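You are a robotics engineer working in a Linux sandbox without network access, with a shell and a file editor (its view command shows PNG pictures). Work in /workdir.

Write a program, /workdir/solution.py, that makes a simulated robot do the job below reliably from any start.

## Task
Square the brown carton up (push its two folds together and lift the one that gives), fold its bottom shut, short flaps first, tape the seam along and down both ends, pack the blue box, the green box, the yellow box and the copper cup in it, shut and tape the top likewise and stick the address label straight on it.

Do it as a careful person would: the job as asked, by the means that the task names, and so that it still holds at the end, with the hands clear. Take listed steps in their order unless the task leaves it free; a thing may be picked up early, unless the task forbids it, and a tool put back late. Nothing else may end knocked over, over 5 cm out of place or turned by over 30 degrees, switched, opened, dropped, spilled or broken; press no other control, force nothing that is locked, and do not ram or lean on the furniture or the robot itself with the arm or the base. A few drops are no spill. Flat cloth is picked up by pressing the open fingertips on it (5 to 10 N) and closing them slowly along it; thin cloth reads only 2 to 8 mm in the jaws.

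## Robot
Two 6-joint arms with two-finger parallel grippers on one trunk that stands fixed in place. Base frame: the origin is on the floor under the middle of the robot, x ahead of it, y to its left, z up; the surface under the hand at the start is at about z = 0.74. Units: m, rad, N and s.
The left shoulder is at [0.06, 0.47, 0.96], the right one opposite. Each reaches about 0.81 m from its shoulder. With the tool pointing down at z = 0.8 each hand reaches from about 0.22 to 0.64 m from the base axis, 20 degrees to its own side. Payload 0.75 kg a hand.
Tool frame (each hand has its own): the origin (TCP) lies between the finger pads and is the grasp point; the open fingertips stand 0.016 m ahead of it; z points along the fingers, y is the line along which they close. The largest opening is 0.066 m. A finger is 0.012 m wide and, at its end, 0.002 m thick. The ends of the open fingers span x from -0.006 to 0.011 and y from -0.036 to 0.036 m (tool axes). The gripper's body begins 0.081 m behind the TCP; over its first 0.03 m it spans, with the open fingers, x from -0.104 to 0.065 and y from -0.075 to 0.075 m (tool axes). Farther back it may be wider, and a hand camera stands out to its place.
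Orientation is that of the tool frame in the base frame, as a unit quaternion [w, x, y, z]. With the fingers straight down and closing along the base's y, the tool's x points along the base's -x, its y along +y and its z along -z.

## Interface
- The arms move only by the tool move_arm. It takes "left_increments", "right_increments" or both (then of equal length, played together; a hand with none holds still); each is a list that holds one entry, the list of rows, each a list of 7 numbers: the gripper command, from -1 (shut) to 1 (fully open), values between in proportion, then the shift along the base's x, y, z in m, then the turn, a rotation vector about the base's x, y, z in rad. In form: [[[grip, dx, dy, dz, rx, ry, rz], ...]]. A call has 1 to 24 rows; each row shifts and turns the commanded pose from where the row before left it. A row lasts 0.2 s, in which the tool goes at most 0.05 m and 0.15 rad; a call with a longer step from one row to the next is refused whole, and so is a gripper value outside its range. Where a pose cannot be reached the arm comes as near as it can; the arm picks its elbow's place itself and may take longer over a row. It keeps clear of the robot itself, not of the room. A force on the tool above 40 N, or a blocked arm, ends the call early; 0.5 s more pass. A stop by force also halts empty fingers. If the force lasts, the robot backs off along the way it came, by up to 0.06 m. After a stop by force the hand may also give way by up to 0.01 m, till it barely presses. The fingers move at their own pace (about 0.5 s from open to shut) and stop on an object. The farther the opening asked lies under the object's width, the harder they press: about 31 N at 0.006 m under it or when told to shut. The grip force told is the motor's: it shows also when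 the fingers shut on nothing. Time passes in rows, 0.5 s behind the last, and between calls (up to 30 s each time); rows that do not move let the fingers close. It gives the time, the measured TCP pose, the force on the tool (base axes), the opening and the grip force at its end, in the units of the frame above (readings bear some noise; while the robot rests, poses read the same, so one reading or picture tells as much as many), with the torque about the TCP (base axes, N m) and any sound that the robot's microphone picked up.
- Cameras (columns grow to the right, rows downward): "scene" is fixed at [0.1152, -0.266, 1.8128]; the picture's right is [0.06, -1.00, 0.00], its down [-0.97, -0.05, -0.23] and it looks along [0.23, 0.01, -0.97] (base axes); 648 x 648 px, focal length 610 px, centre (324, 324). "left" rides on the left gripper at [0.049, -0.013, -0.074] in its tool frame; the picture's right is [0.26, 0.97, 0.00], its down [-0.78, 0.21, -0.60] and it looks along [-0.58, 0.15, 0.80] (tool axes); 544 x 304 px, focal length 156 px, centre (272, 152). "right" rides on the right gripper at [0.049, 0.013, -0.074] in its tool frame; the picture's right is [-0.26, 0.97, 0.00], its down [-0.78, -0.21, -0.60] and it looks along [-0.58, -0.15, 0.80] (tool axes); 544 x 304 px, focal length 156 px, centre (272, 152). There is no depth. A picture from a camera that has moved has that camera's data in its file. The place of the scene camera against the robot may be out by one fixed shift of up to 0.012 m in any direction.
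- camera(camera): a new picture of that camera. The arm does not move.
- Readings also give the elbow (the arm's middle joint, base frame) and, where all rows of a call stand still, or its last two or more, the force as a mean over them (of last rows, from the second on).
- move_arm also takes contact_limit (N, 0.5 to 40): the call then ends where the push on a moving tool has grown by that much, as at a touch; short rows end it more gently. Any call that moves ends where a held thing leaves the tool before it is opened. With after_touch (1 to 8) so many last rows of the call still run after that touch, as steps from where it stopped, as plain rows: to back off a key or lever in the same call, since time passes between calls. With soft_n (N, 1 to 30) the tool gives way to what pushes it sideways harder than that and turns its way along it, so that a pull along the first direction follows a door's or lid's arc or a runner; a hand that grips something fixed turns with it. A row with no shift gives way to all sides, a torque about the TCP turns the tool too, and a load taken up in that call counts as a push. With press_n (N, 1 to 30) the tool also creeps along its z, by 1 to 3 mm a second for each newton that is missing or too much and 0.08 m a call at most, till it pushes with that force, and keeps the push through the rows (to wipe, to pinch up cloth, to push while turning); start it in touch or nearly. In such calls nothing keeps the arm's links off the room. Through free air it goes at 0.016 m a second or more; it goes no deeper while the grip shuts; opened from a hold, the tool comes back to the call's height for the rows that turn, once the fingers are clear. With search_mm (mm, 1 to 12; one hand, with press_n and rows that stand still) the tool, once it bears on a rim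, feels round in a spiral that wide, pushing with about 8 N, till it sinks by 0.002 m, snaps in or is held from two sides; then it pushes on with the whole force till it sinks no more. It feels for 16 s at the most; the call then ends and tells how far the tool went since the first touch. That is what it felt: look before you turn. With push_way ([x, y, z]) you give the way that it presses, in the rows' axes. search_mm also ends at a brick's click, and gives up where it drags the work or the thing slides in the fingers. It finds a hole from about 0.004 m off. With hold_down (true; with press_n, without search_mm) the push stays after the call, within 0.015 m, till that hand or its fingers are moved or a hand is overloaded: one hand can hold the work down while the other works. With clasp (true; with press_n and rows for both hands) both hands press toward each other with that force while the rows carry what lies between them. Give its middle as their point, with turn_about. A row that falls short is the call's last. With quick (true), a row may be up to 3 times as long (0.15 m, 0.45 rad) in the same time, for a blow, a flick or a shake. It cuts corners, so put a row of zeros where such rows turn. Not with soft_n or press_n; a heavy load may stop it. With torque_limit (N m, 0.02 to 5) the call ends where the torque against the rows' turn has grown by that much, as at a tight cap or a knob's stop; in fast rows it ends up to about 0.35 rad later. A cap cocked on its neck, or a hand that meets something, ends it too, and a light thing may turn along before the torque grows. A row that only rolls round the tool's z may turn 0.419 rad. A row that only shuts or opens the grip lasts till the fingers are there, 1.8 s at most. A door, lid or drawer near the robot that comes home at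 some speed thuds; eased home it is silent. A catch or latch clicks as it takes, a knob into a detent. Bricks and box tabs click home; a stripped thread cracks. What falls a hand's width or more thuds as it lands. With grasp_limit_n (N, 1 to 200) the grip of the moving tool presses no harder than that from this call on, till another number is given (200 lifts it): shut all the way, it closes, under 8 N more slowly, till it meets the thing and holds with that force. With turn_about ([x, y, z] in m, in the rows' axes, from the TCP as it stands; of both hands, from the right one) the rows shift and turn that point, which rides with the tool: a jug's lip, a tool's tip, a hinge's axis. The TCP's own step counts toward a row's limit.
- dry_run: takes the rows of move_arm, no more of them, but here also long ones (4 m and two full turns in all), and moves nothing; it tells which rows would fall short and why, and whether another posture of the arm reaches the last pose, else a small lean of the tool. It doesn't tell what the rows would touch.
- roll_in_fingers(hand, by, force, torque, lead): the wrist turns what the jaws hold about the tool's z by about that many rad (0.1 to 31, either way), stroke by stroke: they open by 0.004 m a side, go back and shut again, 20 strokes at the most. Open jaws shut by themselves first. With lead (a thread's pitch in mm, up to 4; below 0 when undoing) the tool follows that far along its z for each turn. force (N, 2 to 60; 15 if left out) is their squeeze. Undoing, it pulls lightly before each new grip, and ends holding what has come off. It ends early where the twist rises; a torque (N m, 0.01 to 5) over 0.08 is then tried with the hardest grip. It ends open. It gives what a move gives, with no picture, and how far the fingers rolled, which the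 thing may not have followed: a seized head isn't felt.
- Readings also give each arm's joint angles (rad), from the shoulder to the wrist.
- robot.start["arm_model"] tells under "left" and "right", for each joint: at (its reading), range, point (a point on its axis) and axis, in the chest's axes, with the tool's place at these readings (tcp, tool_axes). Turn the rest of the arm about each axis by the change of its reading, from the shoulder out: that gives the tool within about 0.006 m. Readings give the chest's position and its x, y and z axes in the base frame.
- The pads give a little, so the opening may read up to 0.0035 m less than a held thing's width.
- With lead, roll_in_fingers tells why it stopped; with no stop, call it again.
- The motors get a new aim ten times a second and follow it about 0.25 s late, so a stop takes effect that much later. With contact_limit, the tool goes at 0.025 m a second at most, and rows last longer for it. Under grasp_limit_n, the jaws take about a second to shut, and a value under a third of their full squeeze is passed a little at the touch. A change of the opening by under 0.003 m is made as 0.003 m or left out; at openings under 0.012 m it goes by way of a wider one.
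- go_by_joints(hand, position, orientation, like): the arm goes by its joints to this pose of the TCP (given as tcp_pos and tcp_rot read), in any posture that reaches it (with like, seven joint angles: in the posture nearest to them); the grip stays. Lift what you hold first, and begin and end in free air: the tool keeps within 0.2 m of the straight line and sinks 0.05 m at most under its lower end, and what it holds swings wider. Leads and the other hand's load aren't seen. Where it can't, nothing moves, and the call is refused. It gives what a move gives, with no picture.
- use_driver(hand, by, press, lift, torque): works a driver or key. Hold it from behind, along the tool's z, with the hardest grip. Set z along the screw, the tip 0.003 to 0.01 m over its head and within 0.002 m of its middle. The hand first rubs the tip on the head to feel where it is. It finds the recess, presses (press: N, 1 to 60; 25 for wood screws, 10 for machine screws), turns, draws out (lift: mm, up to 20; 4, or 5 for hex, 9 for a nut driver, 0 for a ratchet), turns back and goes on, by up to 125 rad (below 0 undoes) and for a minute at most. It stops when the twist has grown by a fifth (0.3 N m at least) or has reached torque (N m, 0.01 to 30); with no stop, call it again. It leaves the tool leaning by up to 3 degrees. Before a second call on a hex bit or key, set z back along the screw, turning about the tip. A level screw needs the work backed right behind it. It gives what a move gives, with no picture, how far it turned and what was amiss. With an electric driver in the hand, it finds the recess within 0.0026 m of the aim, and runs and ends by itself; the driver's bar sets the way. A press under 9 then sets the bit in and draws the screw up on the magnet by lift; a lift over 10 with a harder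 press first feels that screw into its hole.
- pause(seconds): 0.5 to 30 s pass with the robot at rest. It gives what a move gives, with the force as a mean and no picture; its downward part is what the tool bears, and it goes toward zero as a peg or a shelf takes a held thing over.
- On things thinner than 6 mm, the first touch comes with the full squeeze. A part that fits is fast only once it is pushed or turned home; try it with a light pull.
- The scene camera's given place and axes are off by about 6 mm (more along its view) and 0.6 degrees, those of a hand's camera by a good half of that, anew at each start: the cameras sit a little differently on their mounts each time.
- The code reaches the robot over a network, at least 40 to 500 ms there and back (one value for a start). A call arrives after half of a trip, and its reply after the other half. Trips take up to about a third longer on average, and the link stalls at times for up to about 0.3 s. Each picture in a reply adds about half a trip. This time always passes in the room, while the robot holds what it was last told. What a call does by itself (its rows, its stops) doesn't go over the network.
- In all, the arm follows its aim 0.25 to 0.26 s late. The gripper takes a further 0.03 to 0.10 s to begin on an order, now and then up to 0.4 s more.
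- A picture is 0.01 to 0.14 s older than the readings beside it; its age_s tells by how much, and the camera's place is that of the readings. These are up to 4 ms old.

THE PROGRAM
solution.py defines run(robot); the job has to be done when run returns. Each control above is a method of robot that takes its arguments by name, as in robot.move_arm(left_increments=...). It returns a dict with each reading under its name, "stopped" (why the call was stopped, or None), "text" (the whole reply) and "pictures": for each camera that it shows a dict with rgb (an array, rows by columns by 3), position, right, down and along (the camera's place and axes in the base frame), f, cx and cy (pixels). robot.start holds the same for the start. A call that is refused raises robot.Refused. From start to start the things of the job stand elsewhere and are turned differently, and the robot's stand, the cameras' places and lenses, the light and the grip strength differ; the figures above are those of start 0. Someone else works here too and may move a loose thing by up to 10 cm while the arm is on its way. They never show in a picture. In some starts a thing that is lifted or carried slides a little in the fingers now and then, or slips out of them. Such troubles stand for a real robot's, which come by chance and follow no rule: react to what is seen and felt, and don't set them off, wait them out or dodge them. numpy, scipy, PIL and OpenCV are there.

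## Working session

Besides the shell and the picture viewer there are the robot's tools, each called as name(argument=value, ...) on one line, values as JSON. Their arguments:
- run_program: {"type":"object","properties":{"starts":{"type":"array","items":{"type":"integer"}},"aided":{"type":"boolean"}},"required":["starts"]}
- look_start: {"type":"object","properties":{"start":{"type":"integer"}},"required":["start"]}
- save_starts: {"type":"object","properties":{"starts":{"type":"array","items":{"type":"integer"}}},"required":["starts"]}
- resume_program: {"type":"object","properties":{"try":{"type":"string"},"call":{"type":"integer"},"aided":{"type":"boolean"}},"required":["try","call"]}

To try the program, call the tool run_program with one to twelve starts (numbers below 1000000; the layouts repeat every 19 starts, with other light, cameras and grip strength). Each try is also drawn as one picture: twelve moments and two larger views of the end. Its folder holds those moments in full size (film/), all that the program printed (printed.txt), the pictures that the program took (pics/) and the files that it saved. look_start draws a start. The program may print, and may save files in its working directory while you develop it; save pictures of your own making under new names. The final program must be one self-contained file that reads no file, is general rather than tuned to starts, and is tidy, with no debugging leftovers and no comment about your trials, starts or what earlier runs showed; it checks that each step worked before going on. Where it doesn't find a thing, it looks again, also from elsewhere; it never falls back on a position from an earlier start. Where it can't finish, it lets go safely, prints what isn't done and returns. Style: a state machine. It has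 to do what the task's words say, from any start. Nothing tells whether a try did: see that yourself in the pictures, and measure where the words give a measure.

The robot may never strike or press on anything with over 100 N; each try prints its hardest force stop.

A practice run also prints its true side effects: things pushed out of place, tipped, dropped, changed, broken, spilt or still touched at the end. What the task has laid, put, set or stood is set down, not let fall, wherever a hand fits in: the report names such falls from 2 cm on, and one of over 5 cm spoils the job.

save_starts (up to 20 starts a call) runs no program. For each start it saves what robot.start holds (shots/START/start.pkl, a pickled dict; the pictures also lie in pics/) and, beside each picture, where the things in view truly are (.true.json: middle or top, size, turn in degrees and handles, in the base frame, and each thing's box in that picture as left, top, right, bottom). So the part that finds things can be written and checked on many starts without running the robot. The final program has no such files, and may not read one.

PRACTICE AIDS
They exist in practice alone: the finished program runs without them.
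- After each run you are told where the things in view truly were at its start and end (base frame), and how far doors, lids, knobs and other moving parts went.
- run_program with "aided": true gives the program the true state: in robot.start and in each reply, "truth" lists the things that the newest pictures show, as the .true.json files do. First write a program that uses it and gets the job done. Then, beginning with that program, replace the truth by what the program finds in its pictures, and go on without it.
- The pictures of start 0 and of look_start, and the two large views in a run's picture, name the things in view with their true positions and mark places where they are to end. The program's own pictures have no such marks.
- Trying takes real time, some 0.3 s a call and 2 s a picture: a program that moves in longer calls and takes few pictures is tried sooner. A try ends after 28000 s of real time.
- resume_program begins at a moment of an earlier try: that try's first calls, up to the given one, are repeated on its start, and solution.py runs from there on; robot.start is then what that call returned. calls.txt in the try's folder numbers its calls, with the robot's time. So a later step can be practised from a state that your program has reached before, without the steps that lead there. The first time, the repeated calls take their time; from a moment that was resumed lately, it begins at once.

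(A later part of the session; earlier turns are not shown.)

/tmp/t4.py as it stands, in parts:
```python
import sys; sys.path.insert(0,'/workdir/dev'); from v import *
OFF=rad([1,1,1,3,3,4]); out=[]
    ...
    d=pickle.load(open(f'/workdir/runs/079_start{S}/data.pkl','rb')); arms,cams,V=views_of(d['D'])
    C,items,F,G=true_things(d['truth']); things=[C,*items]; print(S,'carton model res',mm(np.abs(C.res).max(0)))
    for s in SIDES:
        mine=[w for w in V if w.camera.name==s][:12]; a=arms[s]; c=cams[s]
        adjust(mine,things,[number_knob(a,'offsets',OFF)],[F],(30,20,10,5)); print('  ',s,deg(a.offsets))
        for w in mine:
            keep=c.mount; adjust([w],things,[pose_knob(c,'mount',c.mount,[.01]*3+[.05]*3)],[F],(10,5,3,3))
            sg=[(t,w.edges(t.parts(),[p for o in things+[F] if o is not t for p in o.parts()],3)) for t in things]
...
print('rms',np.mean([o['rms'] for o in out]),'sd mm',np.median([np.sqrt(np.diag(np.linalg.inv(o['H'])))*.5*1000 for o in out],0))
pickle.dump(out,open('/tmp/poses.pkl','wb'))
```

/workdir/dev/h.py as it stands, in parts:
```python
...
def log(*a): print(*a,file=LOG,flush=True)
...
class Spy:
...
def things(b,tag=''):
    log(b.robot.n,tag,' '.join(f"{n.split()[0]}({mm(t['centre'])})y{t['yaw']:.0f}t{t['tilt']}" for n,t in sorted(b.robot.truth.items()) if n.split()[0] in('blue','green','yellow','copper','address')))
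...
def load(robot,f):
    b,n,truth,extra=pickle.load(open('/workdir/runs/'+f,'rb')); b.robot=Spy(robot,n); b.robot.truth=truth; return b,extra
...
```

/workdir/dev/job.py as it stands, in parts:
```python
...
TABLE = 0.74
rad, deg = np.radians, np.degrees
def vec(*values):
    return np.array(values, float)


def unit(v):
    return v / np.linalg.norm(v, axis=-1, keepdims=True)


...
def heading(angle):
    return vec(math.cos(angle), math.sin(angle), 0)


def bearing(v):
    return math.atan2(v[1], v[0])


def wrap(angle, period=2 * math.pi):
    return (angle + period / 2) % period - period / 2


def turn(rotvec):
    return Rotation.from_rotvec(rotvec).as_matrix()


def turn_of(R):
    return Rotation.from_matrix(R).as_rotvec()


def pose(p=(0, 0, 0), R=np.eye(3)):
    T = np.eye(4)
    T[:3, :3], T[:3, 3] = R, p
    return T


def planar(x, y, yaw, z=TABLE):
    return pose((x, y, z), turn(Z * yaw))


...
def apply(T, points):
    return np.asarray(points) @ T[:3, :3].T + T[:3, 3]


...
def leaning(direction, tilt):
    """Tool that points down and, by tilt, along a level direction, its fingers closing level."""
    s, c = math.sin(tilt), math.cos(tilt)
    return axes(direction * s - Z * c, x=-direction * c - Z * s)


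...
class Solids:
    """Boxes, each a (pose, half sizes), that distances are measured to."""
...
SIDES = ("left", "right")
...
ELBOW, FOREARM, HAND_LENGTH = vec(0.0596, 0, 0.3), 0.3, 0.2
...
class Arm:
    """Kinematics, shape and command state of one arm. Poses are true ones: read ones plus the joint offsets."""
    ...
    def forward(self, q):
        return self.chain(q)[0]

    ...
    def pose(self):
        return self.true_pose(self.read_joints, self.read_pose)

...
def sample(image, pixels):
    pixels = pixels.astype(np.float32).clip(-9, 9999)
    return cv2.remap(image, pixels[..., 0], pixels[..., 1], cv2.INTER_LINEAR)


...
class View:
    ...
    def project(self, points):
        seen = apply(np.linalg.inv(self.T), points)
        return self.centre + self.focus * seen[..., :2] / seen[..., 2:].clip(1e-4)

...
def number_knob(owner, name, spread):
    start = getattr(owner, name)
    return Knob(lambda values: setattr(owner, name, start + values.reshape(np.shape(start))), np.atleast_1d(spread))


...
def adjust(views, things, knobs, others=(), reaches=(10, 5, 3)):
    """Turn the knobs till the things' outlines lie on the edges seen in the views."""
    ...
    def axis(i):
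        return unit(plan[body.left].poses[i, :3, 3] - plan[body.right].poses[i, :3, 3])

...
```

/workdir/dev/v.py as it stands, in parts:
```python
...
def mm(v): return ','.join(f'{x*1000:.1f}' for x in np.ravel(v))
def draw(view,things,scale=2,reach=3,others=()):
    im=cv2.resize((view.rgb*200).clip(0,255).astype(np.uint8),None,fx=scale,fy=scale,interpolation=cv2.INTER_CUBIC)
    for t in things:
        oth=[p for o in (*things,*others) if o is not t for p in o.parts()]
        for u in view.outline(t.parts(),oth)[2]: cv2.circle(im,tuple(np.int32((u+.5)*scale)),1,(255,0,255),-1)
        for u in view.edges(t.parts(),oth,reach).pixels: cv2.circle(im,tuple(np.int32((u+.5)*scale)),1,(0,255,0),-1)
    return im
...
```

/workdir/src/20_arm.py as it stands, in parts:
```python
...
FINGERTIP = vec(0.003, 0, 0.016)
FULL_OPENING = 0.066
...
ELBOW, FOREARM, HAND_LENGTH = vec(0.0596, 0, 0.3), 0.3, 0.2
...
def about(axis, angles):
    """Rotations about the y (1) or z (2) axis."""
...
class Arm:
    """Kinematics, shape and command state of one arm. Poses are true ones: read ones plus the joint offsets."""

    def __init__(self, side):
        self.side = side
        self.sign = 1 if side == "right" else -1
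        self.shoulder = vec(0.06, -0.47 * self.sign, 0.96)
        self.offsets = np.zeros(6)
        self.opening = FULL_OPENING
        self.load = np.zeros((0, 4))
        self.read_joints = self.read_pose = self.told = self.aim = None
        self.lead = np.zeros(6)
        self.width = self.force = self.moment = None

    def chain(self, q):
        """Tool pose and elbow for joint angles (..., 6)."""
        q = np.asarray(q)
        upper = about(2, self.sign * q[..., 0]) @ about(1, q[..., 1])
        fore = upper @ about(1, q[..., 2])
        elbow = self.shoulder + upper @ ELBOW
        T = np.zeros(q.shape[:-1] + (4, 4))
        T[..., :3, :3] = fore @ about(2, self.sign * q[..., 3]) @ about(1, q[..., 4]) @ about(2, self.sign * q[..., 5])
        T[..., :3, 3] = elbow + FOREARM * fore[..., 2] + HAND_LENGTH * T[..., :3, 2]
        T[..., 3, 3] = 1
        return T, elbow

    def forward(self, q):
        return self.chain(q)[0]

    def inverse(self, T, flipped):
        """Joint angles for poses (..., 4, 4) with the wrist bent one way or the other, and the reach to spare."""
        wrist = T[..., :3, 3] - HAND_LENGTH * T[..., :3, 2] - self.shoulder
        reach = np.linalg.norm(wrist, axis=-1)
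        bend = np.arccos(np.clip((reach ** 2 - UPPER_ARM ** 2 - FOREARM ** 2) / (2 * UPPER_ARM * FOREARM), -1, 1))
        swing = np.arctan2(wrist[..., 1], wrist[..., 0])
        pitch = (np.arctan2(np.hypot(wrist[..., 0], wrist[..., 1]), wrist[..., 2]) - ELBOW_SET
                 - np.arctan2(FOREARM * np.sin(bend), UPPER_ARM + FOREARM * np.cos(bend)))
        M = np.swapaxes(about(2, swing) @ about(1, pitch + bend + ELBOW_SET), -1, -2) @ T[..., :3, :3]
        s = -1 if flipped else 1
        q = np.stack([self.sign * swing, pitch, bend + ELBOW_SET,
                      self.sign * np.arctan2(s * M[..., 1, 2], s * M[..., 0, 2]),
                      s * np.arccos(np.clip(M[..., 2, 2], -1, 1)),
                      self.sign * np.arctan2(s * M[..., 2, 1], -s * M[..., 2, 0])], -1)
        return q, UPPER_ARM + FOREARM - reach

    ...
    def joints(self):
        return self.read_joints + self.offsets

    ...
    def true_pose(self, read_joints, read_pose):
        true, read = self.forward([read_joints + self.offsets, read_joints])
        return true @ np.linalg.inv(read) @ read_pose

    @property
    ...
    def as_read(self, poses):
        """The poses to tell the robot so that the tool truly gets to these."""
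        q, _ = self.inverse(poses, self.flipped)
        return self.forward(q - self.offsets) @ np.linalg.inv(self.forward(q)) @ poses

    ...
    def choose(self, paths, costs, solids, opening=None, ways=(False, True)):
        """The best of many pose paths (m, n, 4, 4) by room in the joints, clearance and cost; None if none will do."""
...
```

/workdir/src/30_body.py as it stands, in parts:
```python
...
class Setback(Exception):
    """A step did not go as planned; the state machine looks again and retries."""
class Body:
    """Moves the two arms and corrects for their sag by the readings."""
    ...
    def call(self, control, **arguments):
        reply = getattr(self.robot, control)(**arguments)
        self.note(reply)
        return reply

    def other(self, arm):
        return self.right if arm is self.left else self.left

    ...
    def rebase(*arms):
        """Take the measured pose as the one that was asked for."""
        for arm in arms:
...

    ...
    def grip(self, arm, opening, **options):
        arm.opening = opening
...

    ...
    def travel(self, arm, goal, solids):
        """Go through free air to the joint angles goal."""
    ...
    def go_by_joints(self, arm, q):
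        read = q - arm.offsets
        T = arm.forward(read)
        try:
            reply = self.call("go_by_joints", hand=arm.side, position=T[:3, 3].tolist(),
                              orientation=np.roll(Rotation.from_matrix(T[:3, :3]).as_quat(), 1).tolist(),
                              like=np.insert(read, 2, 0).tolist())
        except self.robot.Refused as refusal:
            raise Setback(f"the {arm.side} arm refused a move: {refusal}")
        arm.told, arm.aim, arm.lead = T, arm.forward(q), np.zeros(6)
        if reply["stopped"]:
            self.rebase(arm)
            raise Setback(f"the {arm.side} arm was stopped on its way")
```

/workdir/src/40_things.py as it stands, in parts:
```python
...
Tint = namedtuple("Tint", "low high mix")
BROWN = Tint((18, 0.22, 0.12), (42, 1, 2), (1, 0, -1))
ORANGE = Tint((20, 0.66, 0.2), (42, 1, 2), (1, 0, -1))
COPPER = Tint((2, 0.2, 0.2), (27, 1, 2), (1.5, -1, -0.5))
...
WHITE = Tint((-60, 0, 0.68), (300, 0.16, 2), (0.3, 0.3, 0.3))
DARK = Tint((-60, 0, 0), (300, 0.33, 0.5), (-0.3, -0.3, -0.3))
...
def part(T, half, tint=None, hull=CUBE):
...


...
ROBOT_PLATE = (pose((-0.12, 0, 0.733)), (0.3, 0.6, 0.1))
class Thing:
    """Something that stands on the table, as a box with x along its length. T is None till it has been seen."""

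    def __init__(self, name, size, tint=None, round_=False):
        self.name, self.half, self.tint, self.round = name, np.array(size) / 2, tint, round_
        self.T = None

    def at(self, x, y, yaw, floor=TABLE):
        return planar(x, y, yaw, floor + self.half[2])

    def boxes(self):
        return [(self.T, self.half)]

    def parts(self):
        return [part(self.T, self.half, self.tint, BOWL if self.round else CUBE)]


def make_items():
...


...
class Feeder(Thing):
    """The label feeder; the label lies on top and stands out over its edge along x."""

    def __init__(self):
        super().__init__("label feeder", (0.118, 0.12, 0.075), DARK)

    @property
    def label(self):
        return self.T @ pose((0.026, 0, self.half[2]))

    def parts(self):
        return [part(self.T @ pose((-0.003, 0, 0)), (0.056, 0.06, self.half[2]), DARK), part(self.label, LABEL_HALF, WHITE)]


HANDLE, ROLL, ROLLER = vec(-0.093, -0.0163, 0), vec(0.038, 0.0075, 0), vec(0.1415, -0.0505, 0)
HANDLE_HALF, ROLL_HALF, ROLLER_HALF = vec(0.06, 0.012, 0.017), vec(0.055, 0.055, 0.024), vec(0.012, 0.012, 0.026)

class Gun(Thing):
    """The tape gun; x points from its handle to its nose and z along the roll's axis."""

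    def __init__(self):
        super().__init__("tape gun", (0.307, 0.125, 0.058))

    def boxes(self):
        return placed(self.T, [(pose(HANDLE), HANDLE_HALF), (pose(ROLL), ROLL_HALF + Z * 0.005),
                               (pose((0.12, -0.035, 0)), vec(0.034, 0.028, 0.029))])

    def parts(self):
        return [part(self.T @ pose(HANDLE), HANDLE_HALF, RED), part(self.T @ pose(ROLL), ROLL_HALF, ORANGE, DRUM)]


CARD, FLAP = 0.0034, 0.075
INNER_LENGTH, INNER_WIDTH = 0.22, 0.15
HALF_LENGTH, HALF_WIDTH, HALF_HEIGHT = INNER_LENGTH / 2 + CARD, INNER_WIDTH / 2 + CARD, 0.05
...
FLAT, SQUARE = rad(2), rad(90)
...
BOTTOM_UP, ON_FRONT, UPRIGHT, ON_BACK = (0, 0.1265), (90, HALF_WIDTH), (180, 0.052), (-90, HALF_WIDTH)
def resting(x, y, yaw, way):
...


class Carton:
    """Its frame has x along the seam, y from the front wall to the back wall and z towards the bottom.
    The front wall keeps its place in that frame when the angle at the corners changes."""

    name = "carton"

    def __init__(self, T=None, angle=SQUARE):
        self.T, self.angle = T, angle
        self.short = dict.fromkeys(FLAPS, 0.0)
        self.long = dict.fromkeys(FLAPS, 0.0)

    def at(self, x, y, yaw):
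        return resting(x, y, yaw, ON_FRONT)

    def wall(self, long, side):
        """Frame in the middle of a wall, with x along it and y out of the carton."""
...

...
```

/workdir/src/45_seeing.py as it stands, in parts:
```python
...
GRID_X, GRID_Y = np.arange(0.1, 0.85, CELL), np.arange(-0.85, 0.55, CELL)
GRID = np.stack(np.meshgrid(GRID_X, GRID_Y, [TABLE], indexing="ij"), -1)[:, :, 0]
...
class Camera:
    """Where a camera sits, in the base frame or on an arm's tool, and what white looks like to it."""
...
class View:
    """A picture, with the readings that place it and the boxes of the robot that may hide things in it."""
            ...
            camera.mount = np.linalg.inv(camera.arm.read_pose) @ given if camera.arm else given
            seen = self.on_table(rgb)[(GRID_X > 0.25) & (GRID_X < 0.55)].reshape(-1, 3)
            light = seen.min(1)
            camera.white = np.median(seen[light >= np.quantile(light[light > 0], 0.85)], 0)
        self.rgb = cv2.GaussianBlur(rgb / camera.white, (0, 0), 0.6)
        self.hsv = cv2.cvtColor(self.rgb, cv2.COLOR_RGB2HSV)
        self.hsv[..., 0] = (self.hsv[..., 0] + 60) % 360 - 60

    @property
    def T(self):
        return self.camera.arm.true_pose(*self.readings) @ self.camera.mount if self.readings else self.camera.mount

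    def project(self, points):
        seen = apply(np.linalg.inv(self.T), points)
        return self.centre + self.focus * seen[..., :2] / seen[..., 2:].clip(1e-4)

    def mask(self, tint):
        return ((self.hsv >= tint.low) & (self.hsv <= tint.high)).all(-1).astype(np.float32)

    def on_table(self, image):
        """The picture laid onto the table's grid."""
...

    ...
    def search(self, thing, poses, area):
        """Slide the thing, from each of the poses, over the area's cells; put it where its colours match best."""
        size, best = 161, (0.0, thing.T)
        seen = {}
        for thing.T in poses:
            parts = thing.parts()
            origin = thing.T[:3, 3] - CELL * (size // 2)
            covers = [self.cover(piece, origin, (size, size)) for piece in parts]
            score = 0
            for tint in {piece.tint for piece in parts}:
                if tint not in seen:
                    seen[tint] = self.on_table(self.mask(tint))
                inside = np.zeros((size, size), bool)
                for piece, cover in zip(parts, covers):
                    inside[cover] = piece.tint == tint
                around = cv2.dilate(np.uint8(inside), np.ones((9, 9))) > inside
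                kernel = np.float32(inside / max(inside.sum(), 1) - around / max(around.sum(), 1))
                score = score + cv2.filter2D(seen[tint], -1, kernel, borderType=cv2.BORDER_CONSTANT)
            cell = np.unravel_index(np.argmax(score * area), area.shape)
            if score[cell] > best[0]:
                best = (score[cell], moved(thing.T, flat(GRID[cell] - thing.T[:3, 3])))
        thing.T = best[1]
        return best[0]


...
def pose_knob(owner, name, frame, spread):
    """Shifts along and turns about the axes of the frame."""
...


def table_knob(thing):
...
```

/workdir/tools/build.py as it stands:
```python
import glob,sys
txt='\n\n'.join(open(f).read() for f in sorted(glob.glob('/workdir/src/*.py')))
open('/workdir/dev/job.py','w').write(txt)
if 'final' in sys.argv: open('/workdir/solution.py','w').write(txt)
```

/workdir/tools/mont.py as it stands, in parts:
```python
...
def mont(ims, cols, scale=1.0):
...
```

View /workdir/view/a.png

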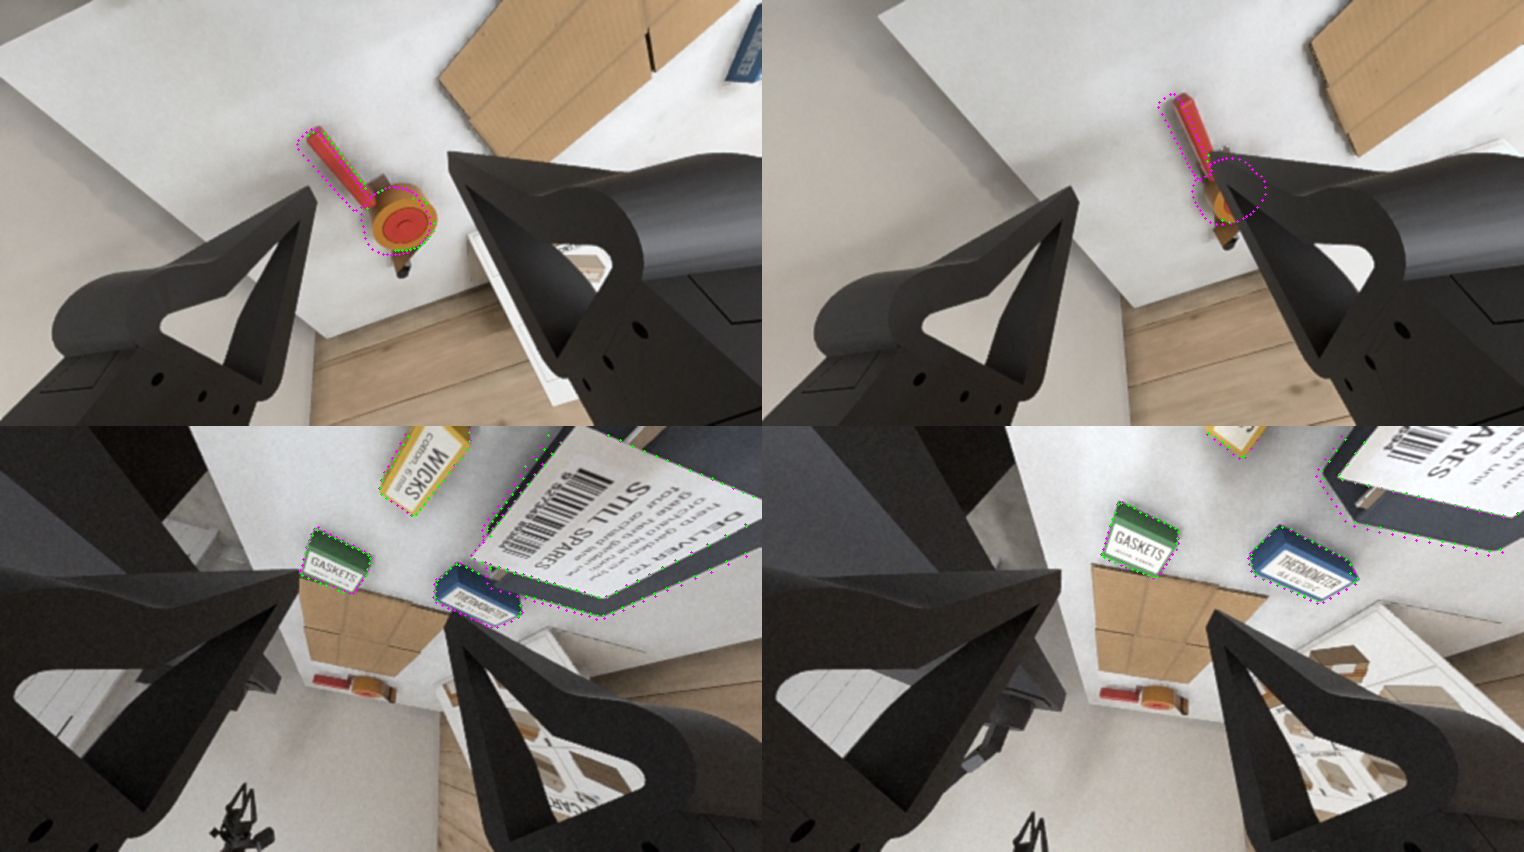

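```bash
cd /workdir; python3 - <<'E'
p='/workdir/src/40_things.py'; s=open(p).read()
s=s.replace("part(self.T @ pose((-0.003, 0, 0)), (0.056, 0.06, self.half[2]), DARK)","part(self.T @ pose((-0.004, 0, 0)), (0.054, 0.0595, self.half[2]), DARK)")
s=s.replace("vec(-0.093, -0.0163, 0), vec(0.038, 0.0075, 0)","vec(-0.0885, -0.0163, 0), vec(0.037, 0.0085, 0)").replace("vec(0.06, 0.012, 0.017), vec(0.055, 0.055, 0.024)","vec(0.0645, 0.01, 0.0145), vec(0.054, 0.054, 0.024)")
s=s.replace("ORANGE = Tint((20, 0.66, 0.2)","ORANGE = Tint((20, 0.55, 0.15)")
open(p,'w').write(s)
s=open('/tmp/t4.py').read()
s=s.replace("things=[C,*items];","things=[C,*items,G];").replace("[:12]; a=","; a=").replace("adjust(mine,things,[number_knob(a,'offsets',OFF)]","adjust(mine[:12],things[:-1],[number_knob(a,'offsets',OFF)]").replace("(10,5,3,3))","(14,8,5,3,3))")
open('/tmp/t4.py','w').write(s)
E
python3 tools/build.py; python3 /tmp/t4.py; cat > /tmp/t5.py <<'E'
import sys; sys.path.insert(0,'/workdir/dev'); from v import *
D=pickle.load(open('/tmp/poses.pkl','rb')); keys=sorted({(d['S'],d['s']) for d in D}); A={s:Arm(s) for s in SIDES}
for d in D: d['L']=np.linalg.cholesky(np.linalg.inv(np.linalg.inv(d['H'])*.25+np.diag([.0005]*3+[.002]*3)**2)).T
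def fk(a,q,z):
    R=lambda v:pose(R=turn(v)); s=a.sign
    return pose(a.shoulder+z[0:3],turn(vec(*z[3:5],0)))@R(Z*s*q[0])@R(X*z[5])@R(Y*q[1])@R(Z*z[6])@pose(ELBOW*(1+z[7]))@R(Y*q[2])@pose(vec(z[9],z[10],.3+z[8]))@R(Z*s*q[3])@R(Z*z[11]*0+X*z[11])@R(Y*q[4])@R(X*z[12])@R(Z*s*q[5])@pose(Z*.2)
def run(name,idx,show=0):
    cs=[];es=[]
    for key in keys:
        mine=[d for d in D if (d['S'],d['s'])==key]; a=A[key[1]]; m=6*len(mine)
        def f(x,full=0):
            z=np.zeros(13); z[idx]=x[12:]; r=[];o=[]
            for d in mine:
                T=fk(a,d['q']+x[:6],z)@np.linalg.inv(a.forward(d['q']))@d['read']@d['mount']@pose(x[6:9],turn(x[9:12])); E=np.linalg.inv(d['T'])@T; e=np.r_[E[:3,3],turn_of(E[:3,:3])]; r.append(d['L']@e); o.append(e)
            return np.array(o) if full else np.r_[np.concatenate(r),x/np.r_[[.07]*6,[.003]*3,[.006]*3,[.05]*len(idx)]]
        x=np.zeros(12+len(idx))
        for it in range(3):
            r=f(x); J=np.column_stack([(f(x+e*1e-6)-r)/1e-6 for e in np.eye(len(x))]); dx=x*0
            for k in range(12):
                w=np.ones(len(r)); w[:m]=np.repeat(1/(1+((r+J@dx)[:m].reshape(-1,6)**2).sum(1)/(40 if k>3 else 1e4)),6); dx=-np.linalg.solve(J.T*w@J,J.T*w@r)
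            x=x+dx
        chi=(f(x)[:m].reshape(-1,6)**2).sum(1); cs.append(np.median(chi))
        if show: print('  ',key,deg(x[:6]).round(1),mm(x[6:9]),'extra',(x[12:]*1000).round(1),'chi',chi.round().astype(int).tolist())
    print(name,np.round(cs,1))
run('plain',[],1); run('basepos',[0,1,2]); run('basetilt',[3,4]); run('shoulderx',[5]); run('upperroll',[6],1); run('len',[7,8]); run('fore',[9,10]); run('wrist',[11,12]); run('all',list(range(13)))
E
python3 /tmp/t5.py
```

```text
9 carton model res 0.4,0.7,0.6
   left [-0.53 -0.8   0.64  2.15 -0.4   1.  ]
   right [ 0.85 -0.47  0.59 -1.07 -1.3  -2.58]
21 carton model res 0.1,0.7,0.0
   left [ 1.21  0.65 -0.34 -2.36 -1.57  5.07]
   right [ 0.01 -0.46  0.7   0.32 -0.35 -1.16]
30 carton model res 0.6,0.7,0.3
   left [-0.35  0.24 -0.06  1.33  1.14 -2.34]
   right [-3.39 -2.29  1.88 10.66 -1.87 -2.23]
rms 0.633674148275218 sd mm [0.61 0.55 0.33 1.77 1.7  1.23]
   (9, 'left') [-0.9 -0.7  0.8  2.5 -0.6  0.8] -0.3,2.6,-0.1 extra [] chi [23, 12, 50, 39, 11, 10, 35, 24, 26, 39, 55, 18]
   (9, 'right') [ 0.9 -0.3  0.5 -1.2 -1.3 -2.1] 1.4,0.8,0.3 extra [] chi [16, 2, 24, 3, 8, 23, 13, 10, 15, 23, 9, 8, 15, 123]
   (21, 'left') [ 1.3 -0.1  0.2 -2.3 -1.7  5.2] 0.1,0.4,4.1 extra [] chi [12, 15, 19, 17, 19, 17, 53, 7, 17, 65, 6, 26]
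   (21, 'right') [-0.2 -0.2  0.3  0.4 -0.1 -1.2] 0.3,-0.7,-3.2 extra [] chi [5, 57, 36, 5, 7, 12, 16, 9, 5, 14, 14, 7, 39, 47]
   (30, 'left') [-0.7 -0.1  0.   1.6  0.4 -3.3] 2.8,-3.3,-5.2 extra [] chi [15, 14, 20, 4, 3, 14, 3, 15, 6, 3, 9, 16]
   (30, 'right') [-3.1 -2.   2.3 10.4 -2.7 -1.9] -2.3,1.5,-3.8 extra [] chi [46, 23, 126, 10, 60, 127, 7, 22, 12, 96, 23, 81, 232, 408]
plain [25.2 13.7 17.2 12.8 11.6 53.3]
basepos [18.2  9.9  8.1 12.   7.3 11.4]
basetilt [16.6 12.5 13.8  9.   7.4 51.6]
shoulderx [24.1 12.8 17.3 12.6  8.7 41.1]
   (9, 'left') [-1.2 -0.7  0.8  2.4 -0.6  0.9] -0.2,2.7,-0.1 extra [-6.8] chi [19, 10, 54, 40, 10, 10, 39, 21, 29, 41, 53, 16]
   (9, 'right') [ 0.9 -0.3  0.5 -1.2 -1.3 -2.1] 1.4,0.8,0.3 extra [-1.4] chi [16, 2, 23, 3, 8, 23, 13, 10, 15, 24, 9, 8, 15, 124]
   (21, 'left') [ 0.9 -0.1  0.2 -2.5 -1.8  5.3] 0.1,0.5,4.2 extra [-8.9] chi [12, 17, 16, 22, 14, 19, 38, 4, 16, 63, 5, 26]
   (21, 'right') [ 0.1 -0.2  0.3  0.4 -0.  -1.2] 0.4,-0.7,-3.2 extra [-5.] chi [5, 56, 42, 6, 6, 11, 15, 9, 5, 13, 12, 7, 36, 45]
   (30, 'left') [-0.9 -0.1  0.   1.5  0.4 -3.3] 2.8,-3.3,-5.2 extra [-3.5] chi [14, 14, 18, 4, 4, 14, 3, 16, 6, 3, 10, 16]
   (30, 'right') [-3.4 -2.   2.3 10.3 -2.7 -1.8] -2.4,1.5,-3.8 extra [5.] chi [45, 23, 138, 11, 59, 127, 7, 22, 11, 97, 24, 78, 222, 393]
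upperroll [25.1 13.9 16.7 11.5 11.6 52. ]
len [17.1  9.1 11.7 12.5  9.6 22.2]
fore [26.1 10.6 14.3 11.4  7.3 28.1]
wrist [23.4 13.5 14.9 12.1 11.7 28.1]
all [7.1 8.9 5.9 5.1 6.6 7.2]
```

```bash
cd /workdir; sed -i '$d' /tmp/t5.py; echo "run('basepos',[0,1,2],1); run('pos+tilt',[0,1,2,3,4]); run('pos+len',[0,1,2,7,8]); run('pos+fore',[0,1,2,9,10]); run('pos+wrist',[0,1,2,11,12]);run('pos+5,6',[0,1,2,5,6]); run('len+fore',[7,8,9,10]); run('all',list(range(13)),1)" >> /tmp/t5.py; python3 /tmp/t5.py
```

```text
   (9, 'left') [-0.8 -0.3  0.1  2.5 -0.5  0.9] -0.6,2.7,0.9 extra [-1.8  3.2  0.4] chi [14, 10, 47, 31, 12, 10, 31, 19, 13, 33, 58, 17]
   (9, 'right') [ 0.5  0.   0.1 -1.2 -1.2 -2.4] 1.3,0.9,1.2 extra [-3.5 -0.7  0.1] chi [11, 2, 15, 1, 9, 30, 5, 14, 13, 4, 7, 8, 12, 91]
   (21, 'left') [ 0.8 -0.1 -0.2 -2.3 -1.6  4.7] 0.6,2.5,5.2 extra [-5.5 -1.  -3.3] chi [15, 6, 6, 4, 2, 16, 38, 1, 10, 17, 2, 10]
   (21, 'right') [-0.1 -0.3  0.6  0.4 -0.2 -1.1] 0.4,-1.3,-3.4 extra [2.3 0.1 1.3] chi [6, 34, 15, 4, 7, 11, 20, 11, 2, 20, 13, 5, 46, 43]
   (30, 'left') [-0.4  0.1 -0.1  1.6  0.3 -3.1] 2.6,-3.8,-4.6 extra [1.7 1.7 1.8] chi [13, 7, 18, 5, 4, 11, 3, 17, 6, 4, 8, 12]
   (30, 'right') [-3.2 -0.9  0.2 10.1 -2.1 -1.7] 0.0,-0.1,-0.9 extra [-8.5 -7.8  0.3] chi [8, 23, 18, 12, 8, 11, 4, 9, 10, 7, 34, 16, 34, 13]
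basepos [18.2  9.9  8.1 12.   7.3 11.4]
pos+tilt [12.3 10.5  5.7  6.2  6.6 11.7]
pos+len [18.3 10.2  7.5 11.2  7.9 11.2]
pos+fore [17.2  9.8  7.5 11.7  6.5 11.2]
pos+wrist [14.5 10.2  7.3 11.8  7.3  8.6]
pos+5,6 [14.5  9.9  7.7 10.9  6.4 10.9]
len+fore [17.   9.3 12.6 12.1  7.5 16.1]
   (9, 'left') [-0.7 -0.7  0.5  1.8 -0.5  0.2] -0.5,3.2,1.0 extra [-4.3  0.5 -8.9 -4.8 12.5 -5.8 13.9  8.8 -3.7 -5.7 -1.  -6.2  7.1] chi [7, 7, 16, 40, 6, 6, 7, 5, 10, 18, 6, 6]
   (9, 'right') [ 0.9 -0.  -0.1 -0.9 -1.2 -2.4] 0.9,1.2,0.7 extra [-3.1  0.7  1.2 -2.6  4.1 -4.2 -2.9 -3.  -1.4  1.3 -2.4  1.4 -1.4] chi [10, 2, 14, 1, 11, 26, 5, 11, 8, 2, 2, 5, 11, 93]
   (21, 'left') [ 0.5 -0.2  0.  -2.4 -1.7  4.7] 0.6,2.5,5.3 extra [-5.6 -1.4 -2.4 -3.3  4.4  1.9 -5.9 -2.4  0.9 -0.3 -0.2  2.1 -1.4] chi [13, 6, 3, 7, 3, 11, 14, 5, 6, 12, 3, 4]
   (21, 'right') [ 0.3 -0.3  0.8  0.7 -0.3 -0.9] 0.8,-2.1,-2.4 extra [ 1.3 -1.8 -5.4 -4.8 -6.4 -1.4  0.4 13.2 -1.2 -3.8 -1.9  1.6 -1.8] chi [5, 24, 6, 5, 3, 3, 5, 9, 2, 3, 7, 3, 40, 50]
   (30, 'left') [-0.6 -1.   0.4  1.4  0.4 -3.1] 2.8,-4.4,-3.7 extra [ 0.1  1.8 -5.6  7.   9.2  0.7 -1.1 15.9 -0.9 -2.8  0.6 -0.6  1.7] chi [9, 2, 6, 9, 5, 5, 2, 15, 10, 8, 7, 6]
   (30, 'right') [-3.2 -0.7  0.3  9.4 -2.3 -1.8] 0.2,-0.6,-0.8 extra [-9.1 -6.5 12.   2.8  3.5  5.4 -4.2 -6.9  4.1  7.   0.8  1.  -6.9] chi [2, 18, 6, 5, 7, 5, 5, 13, 8, 8, 19, 6, 19, 12]
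all [7.1 8.9 5.9 5.1 6.6 7.2]
```

```bash
cd /workdir; cat > /tmp/t9.py <<'E'
import sys; sys.path.insert(0,'/workdir/dev'); from v import *
W=pickle.load(open('/tmp/W.pkl','rb')); ims=[]
for (S,i),(V,*_) in zip(((9,0),(21,0),(30,0)),W):
  t=pickle.load(open(f'/workdir/runs/079_start{S}/data.pkl','rb'))['truth']['leaflet']; print(t)
  T=planar(*t['centre'][:2],rad(t['yaw']+90))@pose(X*-.0965,turn(Y*rad(26.5)))
  a,b=np.meshgrid(np.arange(.32,-.03,-.001),np.arange(.24,-.24,-.001),indexing='ij'); P=apply(T,np.stack([a*0,b,a],-1))
  for k in ([0] if S!=30 else [0,1,16]):
    im=(sample(V[k].rgb,V[k].project(P))*200).clip(0,255).astype(np.uint8).copy()
    for z in range(0,301,50): cv2.line(im,(0,320-z),(12,320-z),(255,0,0))
    for y in range(-200,201,50): cv2.line(im,(240-y,338),(240-y,350),(255,0,0))
    cv2.rectangle(im,(30,23),(450,320),(0,0,255)); ims.append(im)
Image.fromarray(mont(ims,3)).save('/workdir/view/a.png')
E
python3 /tmp/t9.py
```

```text
{'name': 'leaflet', 'centre': [0.622, -0.2, 0.873], 'size': [0.42, 0.193, 0.265], 'yaw': -91.0, 'tilt': 0, 'foot_top_z': [0.74, 1.005]}
{'name': 'leaflet', 'centre': [0.779, -0.2, 0.873], 'size': [0.42, 0.193, 0.265], 'yaw': -90.0, 'tilt': 0, 'foot_top_z': [0.74, 1.005]}
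{'name': 'leaflet', 'centre': [0.753, -0.152, 0.873], 'size': [0.42, 0.193, 0.265], 'yaw': -91.0, 'tilt': 0, 'foot_top_z': [0.74, 1.005]}
```

View /workdir/view/a.png

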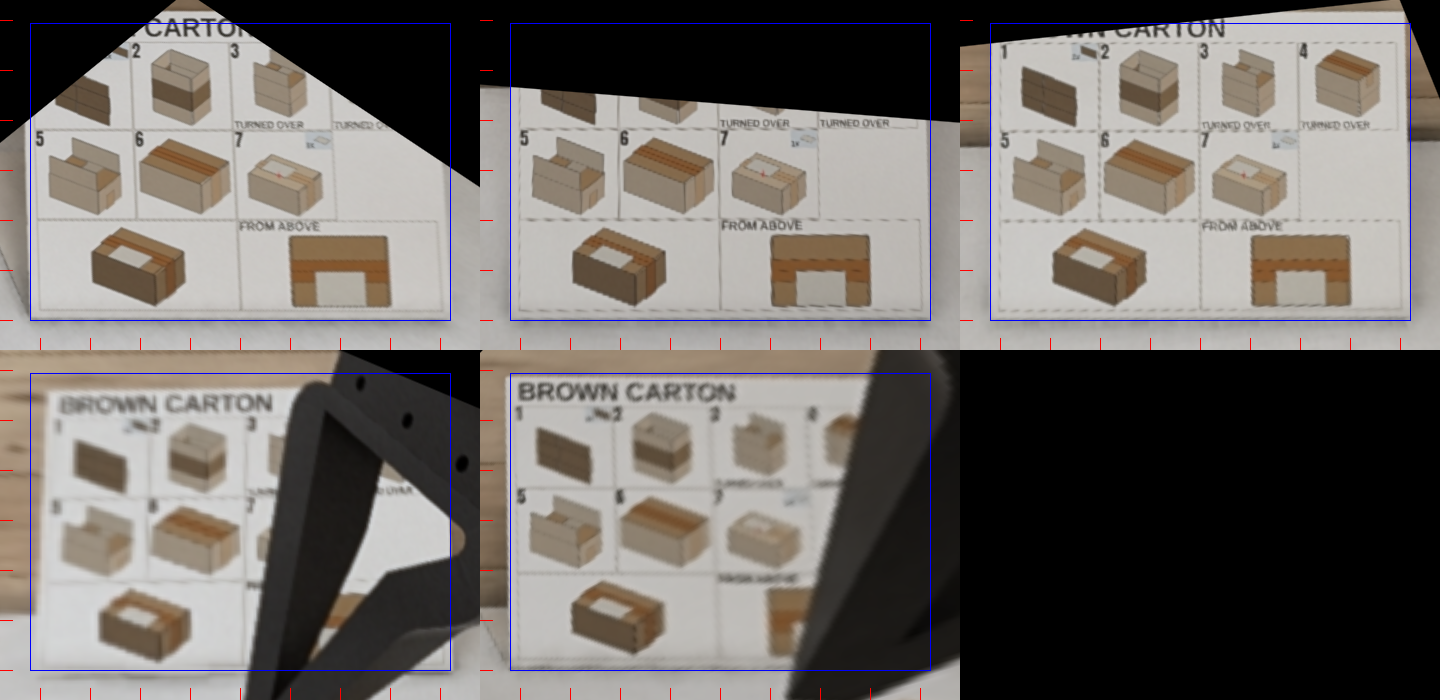

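```bash
cd /workdir
python3 - <<'E'
p='/workdir/src/20_arm.py'; s=open(p).read()
s=s.replace('''    """Kinematics, shape and command state of one arm. Poses are true ones: read ones plus the joint offsets."""''','''    """Kinematics, shape and command state of one arm. Poses are true ones, unless they are called read or told."""''')
s=s.replace('''        self.shoulder = vec(0.06, -0.47 * self.sign, 0.96)
''','''        self.base = self.read_base = pose((0.06, -0.47 * self.sign, 0.96))
''')
s=s.replace('''    def chain(self, q):''','''    @property
    def shoulder(self):
        return self.base[:3, 3]

    def chain(self, q):''')
s=s.replace("upper = about(2, self.sign * q[..., 0])","upper = self.base[:3, :3] @ about(2, self.sign * q[..., 0])")
s=s.replace('''        return self.chain(q)[0]

''','''        return self.chain(q)[0]

    def reading(self, read_joints):
        """The tool pose as the robot reckons it."""
        return self.read_base @ np.linalg.inv(self.base) @ self.forward(read_joints)

''')
s=s.replace('''        wrist = T[..., :3, 3] - HAND_LENGTH * T[..., :3, 2] - self.shoulder
''','''        T = np.linalg.inv(self.base) @ T
        wrist = T[..., :3, 3] - HAND_LENGTH * T[..., :3, 2]
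''')
s=s.replace('''        true, read = self.forward([read_joints + self.offsets, read_joints])
        return true @ np.linalg.inv(read) @ read_pose
''','''        return self.forward(read_joints + self.offsets) @ np.linalg.inv(self.reading(read_joints)) @ read_pose
''')
s=s.replace("return self.forward(q - self.offsets) @","return self.reading(q - self.offsets) @")
open(p,'w').write(s)
p='/workdir/src/30_body.py'; s=open(p).read()
s=s.replace("        T = arm.forward(read)\n","        T = arm.reading(read)\n")
open(p,'w').write(s)
p='/workdir/src/40_things.py'; s=open(p).read()
s=s.replace('''    def boxes(self):
        return [(self.T, self.half)]
''','''    def guesses(self, x, y):
        """The poses that a search for it tries at a place."""
        return [self.at(x, y, yaw) for yaw in rad(self.yaws)]

    def boxes(self):
        return [(self.T, self.half)]
''')
s=s.replace('''T is None till it has been seen."""

''','''T is None till it has been seen."""

    yaws, least_match = range(0, 180, 10), 0.12

''')
s=s.replace('''over its edge along x."""

''','''over its edge along x."""

    yaws, least_match = range(100, 260, 8), 0.5

''')
s=s.replace('''along the roll's axis."""

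''','''along the roll's axis."""

    yaws, least_match = range(-90, 90, 5), 0.6

''')
s=s.replace('''CARD, FLAP = 0.0034''','''class Leaflet(Thing):
    """The leaning leaflet, known by its two lowest pictures; its frame is in the middle of its foot."""

    yaws, least_match = range(-30, 31, 3), 0.25
    SHEET = pose(R=turn(Y * rad(24)))

    def __init__(self):
        super().__init__("leaflet", (0, 0.42, 0))

    def boxes(self):
        return [(self.T @ self.SHEET @ pose((0.05, 0, 0.15)), vec(0.055, 0.215, 0.155))]

    def parts(self):
        return [part(self.T @ self.SHEET @ pose((0, y, 0.051)), (0.001, 0.047, 0.035), BROWN) for y in (0.102, -0.1)]


FINGER_END = ConvexHull([(x, y, z) for z, xs, ys in ((0.016, (-0.0026, 0.0075), (0.0006, 0.0024)),
                                                     (-0.012, (-0.0078, 0.0135), (0.0006, 0.0135))) for x in xs for y in ys])


class Fingers:
    """The ends of a hand's fingers as they stand now."""

    def __init__(self, arm):
        self.ends = [part(arm.pose @ pose(Y * side * arm.width / 2), (1, side, 1), DARK, FINGER_END) for side in (1, -1)]

    def parts(self):
        return self.ends


CARD, FLAP = 0.0034''')
s=s.replace('''    name = "carton"

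''','''    name, least_match = "carton", 0.4

''')
s=s.replace('''    def at(self, x, y, yaw):
        return resting(x, y, yaw, ON_FRONT)
''','''    def guesses(self, x, y):
        if self.angle < rad(20):
            return [resting(x, y, yaw, ON_FRONT) for yaw in rad(range(-160, -20, 4))]
        return [resting(x, y, yaw, way) for way in self.ways for yaw in rad(range(-180, 180, 10))]
''')
s=s.replace('''        self.T, self.angle = T, angle
''','''        self.T, self.angle, self.ways = T, angle, [ON_FRONT]
''')
open(p,'w').write(s)
p='/workdir/src/45_seeing.py'; s=open(p).read()
s=s.replace('''        size, best = 161, (0.0, thing.T)
        seen = {}
''','''        size, best, seen = 161, (0.0, poses[0]), {}
''')
open(p,'w').write(s)
E
sed -i 's/C.T=C.at(\*c\[.centre.\]\[:2\],y0)/C.T=resting(*c["centre"][:2],y0,ON_FRONT)/' dev/v.py
cat > src/50_bench.py <<'E'
# ---------------------------------------------------------------- knowing the table

HOME = vec(-0.6, -0.6, 1.9, 0, 1.84, 0)
JOINT_SPREAD = rad([1.5, 1, 1, 4, 2, 3])
BEFORE_LOOKING = [(pose((0.5, 0, TABLE)), (0.5, 0.8, 0.09)), (pose((0.75, -0.2, 0.87), turn(Y * 0.3)), (0.14, 0.3, 0.2))]


class Bench:
    """The things on the table, and the cameras that keep track of them."""

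    def __init__(self, body):
        self.body = body
        self.cameras = {arm: Camera(arm) for arm in (None, *body.arms)}
        self.carton, self.feeder, self.gun, self.leaflet = Carton(angle=FLAT), Feeder(), Gun(), Leaflet()
        self.items = make_items()
        self.area = self.near_edge = None
        self.unknown = BEFORE_LOOKING
        self.chance = np.random.default_rng(1)

    @property
    def all(self):
        return [self.carton, self.leaflet, self.feeder, self.gun, *self.items]

    def known(self, *left_out):
        return [thing for thing in self.all if thing.T is not None and thing not in left_out]

    def solids(self, *left_out):
        return Solids([ROBOT_PLATE, *self.unknown] + [box for thing in self.known(*left_out) for box in thing.boxes()])

    def park(self, *arms):
        for arm in arms or self.body.arms:
            if np.abs(arm.read_joints - HOME).max() > 0.2:
                self.body.travel(arm, HOME + arm.offsets, self.solids())

    def look(self, arm=None):
        """A view from the scene camera or from that of an arm."""
        camera = self.cameras[arm]
        picture = self.body.call("camera", camera=camera.name)["pictures"][camera.name]
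        return View(camera, picture, [ROBOT_PLATE] + [box for other in self.body.arms if other is not arm for box in other.boxes()])

    def agreement(self, thing, view):
        return view.agreement(thing, [piece for other in self.known(thing) for piece in other.parts()])

    def refine(self, thing, view, *knobs):
        """Fit the thing to the view; True if it is then seen where it is thought to be."""
        adjust([view], [thing], [table_knob(thing), *knobs], self.known(thing))
        share, count = self.agreement(thing, view)
        return share > 0.55 and count > 12

    def search(self, thing, view):
        """Look for the thing all over the view; its pose stays as it was if it is not there."""
        before = thing.T
        thing.T = pose((0.4, -0.1, TABLE)) if before is None else before
        for _ in range(2):
            match = view.search(thing, thing.guesses(*thing.T[:2, 3]), self.area)
        if match > thing.least_match and (thing is self.leaflet or self.refine(thing, view)):
            return True
        thing.T = before
        return False

    def find_table(self, view):
        """The cells that belong to the table, and where its near edge is."""
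        bright = cv2.morphologyEx(np.uint8(view.on_table(view.mask(WHITE)) > 0.5), cv2.MORPH_OPEN, np.ones((5, 5)))
        self.near_edge = GRID_X[np.argmax(bright[:, (GRID_Y > -0.4) & (GRID_Y < 0.3)].mean(1) > 0.2)]
        self.area = (GRID[..., 0] > self.near_edge - 0.02) & (GRID[..., 0] < 0.75) & (GRID[..., 1] < 0.45)

    def peek(self, arm, target):
        """Look at a point on the table with a hand's camera, from a place chosen by chance."""
        solids = self.solids()
        for _ in range(200):
            way = heading(bearing(target - arm.shoulder) + self.chance.uniform(-1.6, 1.6))
            R = leaning(way, self.chance.uniform(0, 0.9)) @ turn(Z * self.chance.uniform(-1.5, 1.5))
            sight = R @ unit(vec(-0.3, 0, 1))
            T = pose(target + sight * self.chance.uniform(0.14, 0.26) / min(sight[2], -0.5), R)
            choice = arm.choose(T[None, None], np.zeros(1), solids)
            if choice and choice.score > 0.6:
                try:
                    self.body.travel(arm, choice.joints[0], solids)
                except Setback:
                    continue
                self.body.grip(arm, FULL_OPENING)
                return self.look(arm)
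        raise Setback(f"the {arm.side} camera has no place to look from")

    def arm_knobs(self, arm):
        return [number_knob(arm, "offsets", JOINT_SPREAD), pose_knob(arm, "base", arm.base, [0.005] * 3 + [0.004, 0.004, 0])]

    def camera_knob(self, arm):
        camera = self.cameras[arm]
        if arm is None:
            return pose_knob(camera, "mount", camera.mount, [0.012] * 3 + [0.01] * 3)
        return pose_knob(camera, "mount", pose(FINGERTIP), [0.0002] * 3 + [0.005] * 3)

    def survey(self):
        """Find all things, and learn from many views of them how arms and cameras differ from their readings."""
        body = self.body
        self.park()
        scene = self.look()
        self.find_table(scene)
        for thing in self.all:
            self.search(thing, scene)
        if self.carton.T is None:
            raise Setback("the carton is not to be seen")
        self.unknown = BEFORE_LOOKING[:1 if self.leaflet.T is not None else 2]
        left_fold, right_fold = apply(self.carton.T, [(-0.11, -HALF_WIDTH, 0), (0.26, -HALF_WIDTH, 0)])
        targets = {body.right: [(left_fold + right_fold) / 2] * 7 + [right_fold - Y * 0.08] * 3,
                   body.left: [left_fold] * 7 + [left_fold + Y * 0.18] * 3}
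        views = [scene]
        for arm, points in targets.items():
            mine = []
            for point in points:
                mine.append(self.peek(arm, point))
                if len(mine) <= 3:
                    adjust(mine[-1:], [Fingers(arm)], [pose_knob(self.cameras[arm], "mount", pose(), [0.003] * 3 + [0] * 3)])
            self.park(arm)
            adjust(mine, [self.carton], self.arm_knobs(arm), reaches=(40, 25, 15, 8))
            views += mine
        if self.agreement(self.carton, self.look())[0] < 0.55:
            raise Setback("the carton was moved")
        self.calibrate(views, (8, 5))
        for thing in self.all:
            if thing.T is None and not any(self.search(thing, view) for view in views[::-1]) and thing is not self.leaflet:
                raise Setback(f"the {thing.name} is not to be seen")
        self.calibrate(views, (5, 3, 3))
        if np.median([self.agreement(self.carton, view)[0] for view in views]) < 0.7:
            raise Setback("the cameras do not agree")
        self.search(self.leaflet, scene)
        self.find_table(scene)
        self.unknown = []
        body.rebase(*body.arms)

    def calibrate(self, views, reaches):
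        things = self.known(self.leaflet)
        knobs = [knob for arm in self.body.arms for knob in self.arm_knobs(arm)]
        adjust(views, things, knobs + [self.camera_knob(arm) for arm in self.cameras] + [table_knob(thing) for thing in things],
               reaches=reaches)
E
python3 tools/build.py; cat >> dev/h.py <<'E'
def terr(w):
    Tt=w.body.robot.truth; out=[]
    for t in w.known():
        n={'carton':'brown carton','tape gun':'red tape gun'}.get(t.name,t.name)
        if n not in Tt: continue
        T=t.T@t.wall(True,-1) if t is w.carton else t.T@pose(X*.0965) if n=='leaflet' else t.T
        out.append(f"{t.name[:4]}({mm(T[:2,3]-Tt[n]['centre'][:2])};{deg(wrap(bearing(t.T[:3,0])-rad(Tt[n]['yaw']+(90 if n in('label feeder','leaflet') else 0)),math.pi)):.0f})")
    return ' '.join(out)
def save(w,name,**extra):
    b=w.body; r=b.robot; b.robot=None; pickle.dump((w,r.n,r.truth,extra),open(f'ck_{name}.pkl','wb')); b.robot=r; log('CK',name,r.n)
def restore(robot,f):
    w,n,truth,extra=pickle.load(open('/workdir/runs/'+f,'rb')); w.body.robot=Spy(robot,n); w.body.robot.truth=truth; return w,extra
def overlay(w,view,name,things=None,scale=2):
    from v import draw
    Image.fromarray(draw(view,things or w.known(),scale)).save(f'p_{name}.png')
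E
cat > solution.py <<'E'
import sys; sys.path.insert(0,'/workdir/dev')
from h import *
def run(robot):
    b=Body(Spy(robot)); w=Bench(b); V=[]; look=Bench.look
    def lk(s,arm=None): v=look(s,arm); V.append(v); return v
    Bench.look=lk; t=time.time()
    try: w.survey()
    except Setback as e: log('SETBACK',e)
    Bench.look=look
    log(f'{time.time()-t:.0f}s',b.robot.n,terr(w),'edge',w.near_edge)
    for a in b.arms: log(a.side,deg(a.offsets).round(1),mm(a.shoulder-a.read_base[:3,3]),deg(turn_of(a.base[:3,:3])).round(1))
    log(np.array([w.agreement(w.carton,v)[0] for v in V]).round(2))
    save(w,'s',V=V)
E
```

```text
(no output)
```

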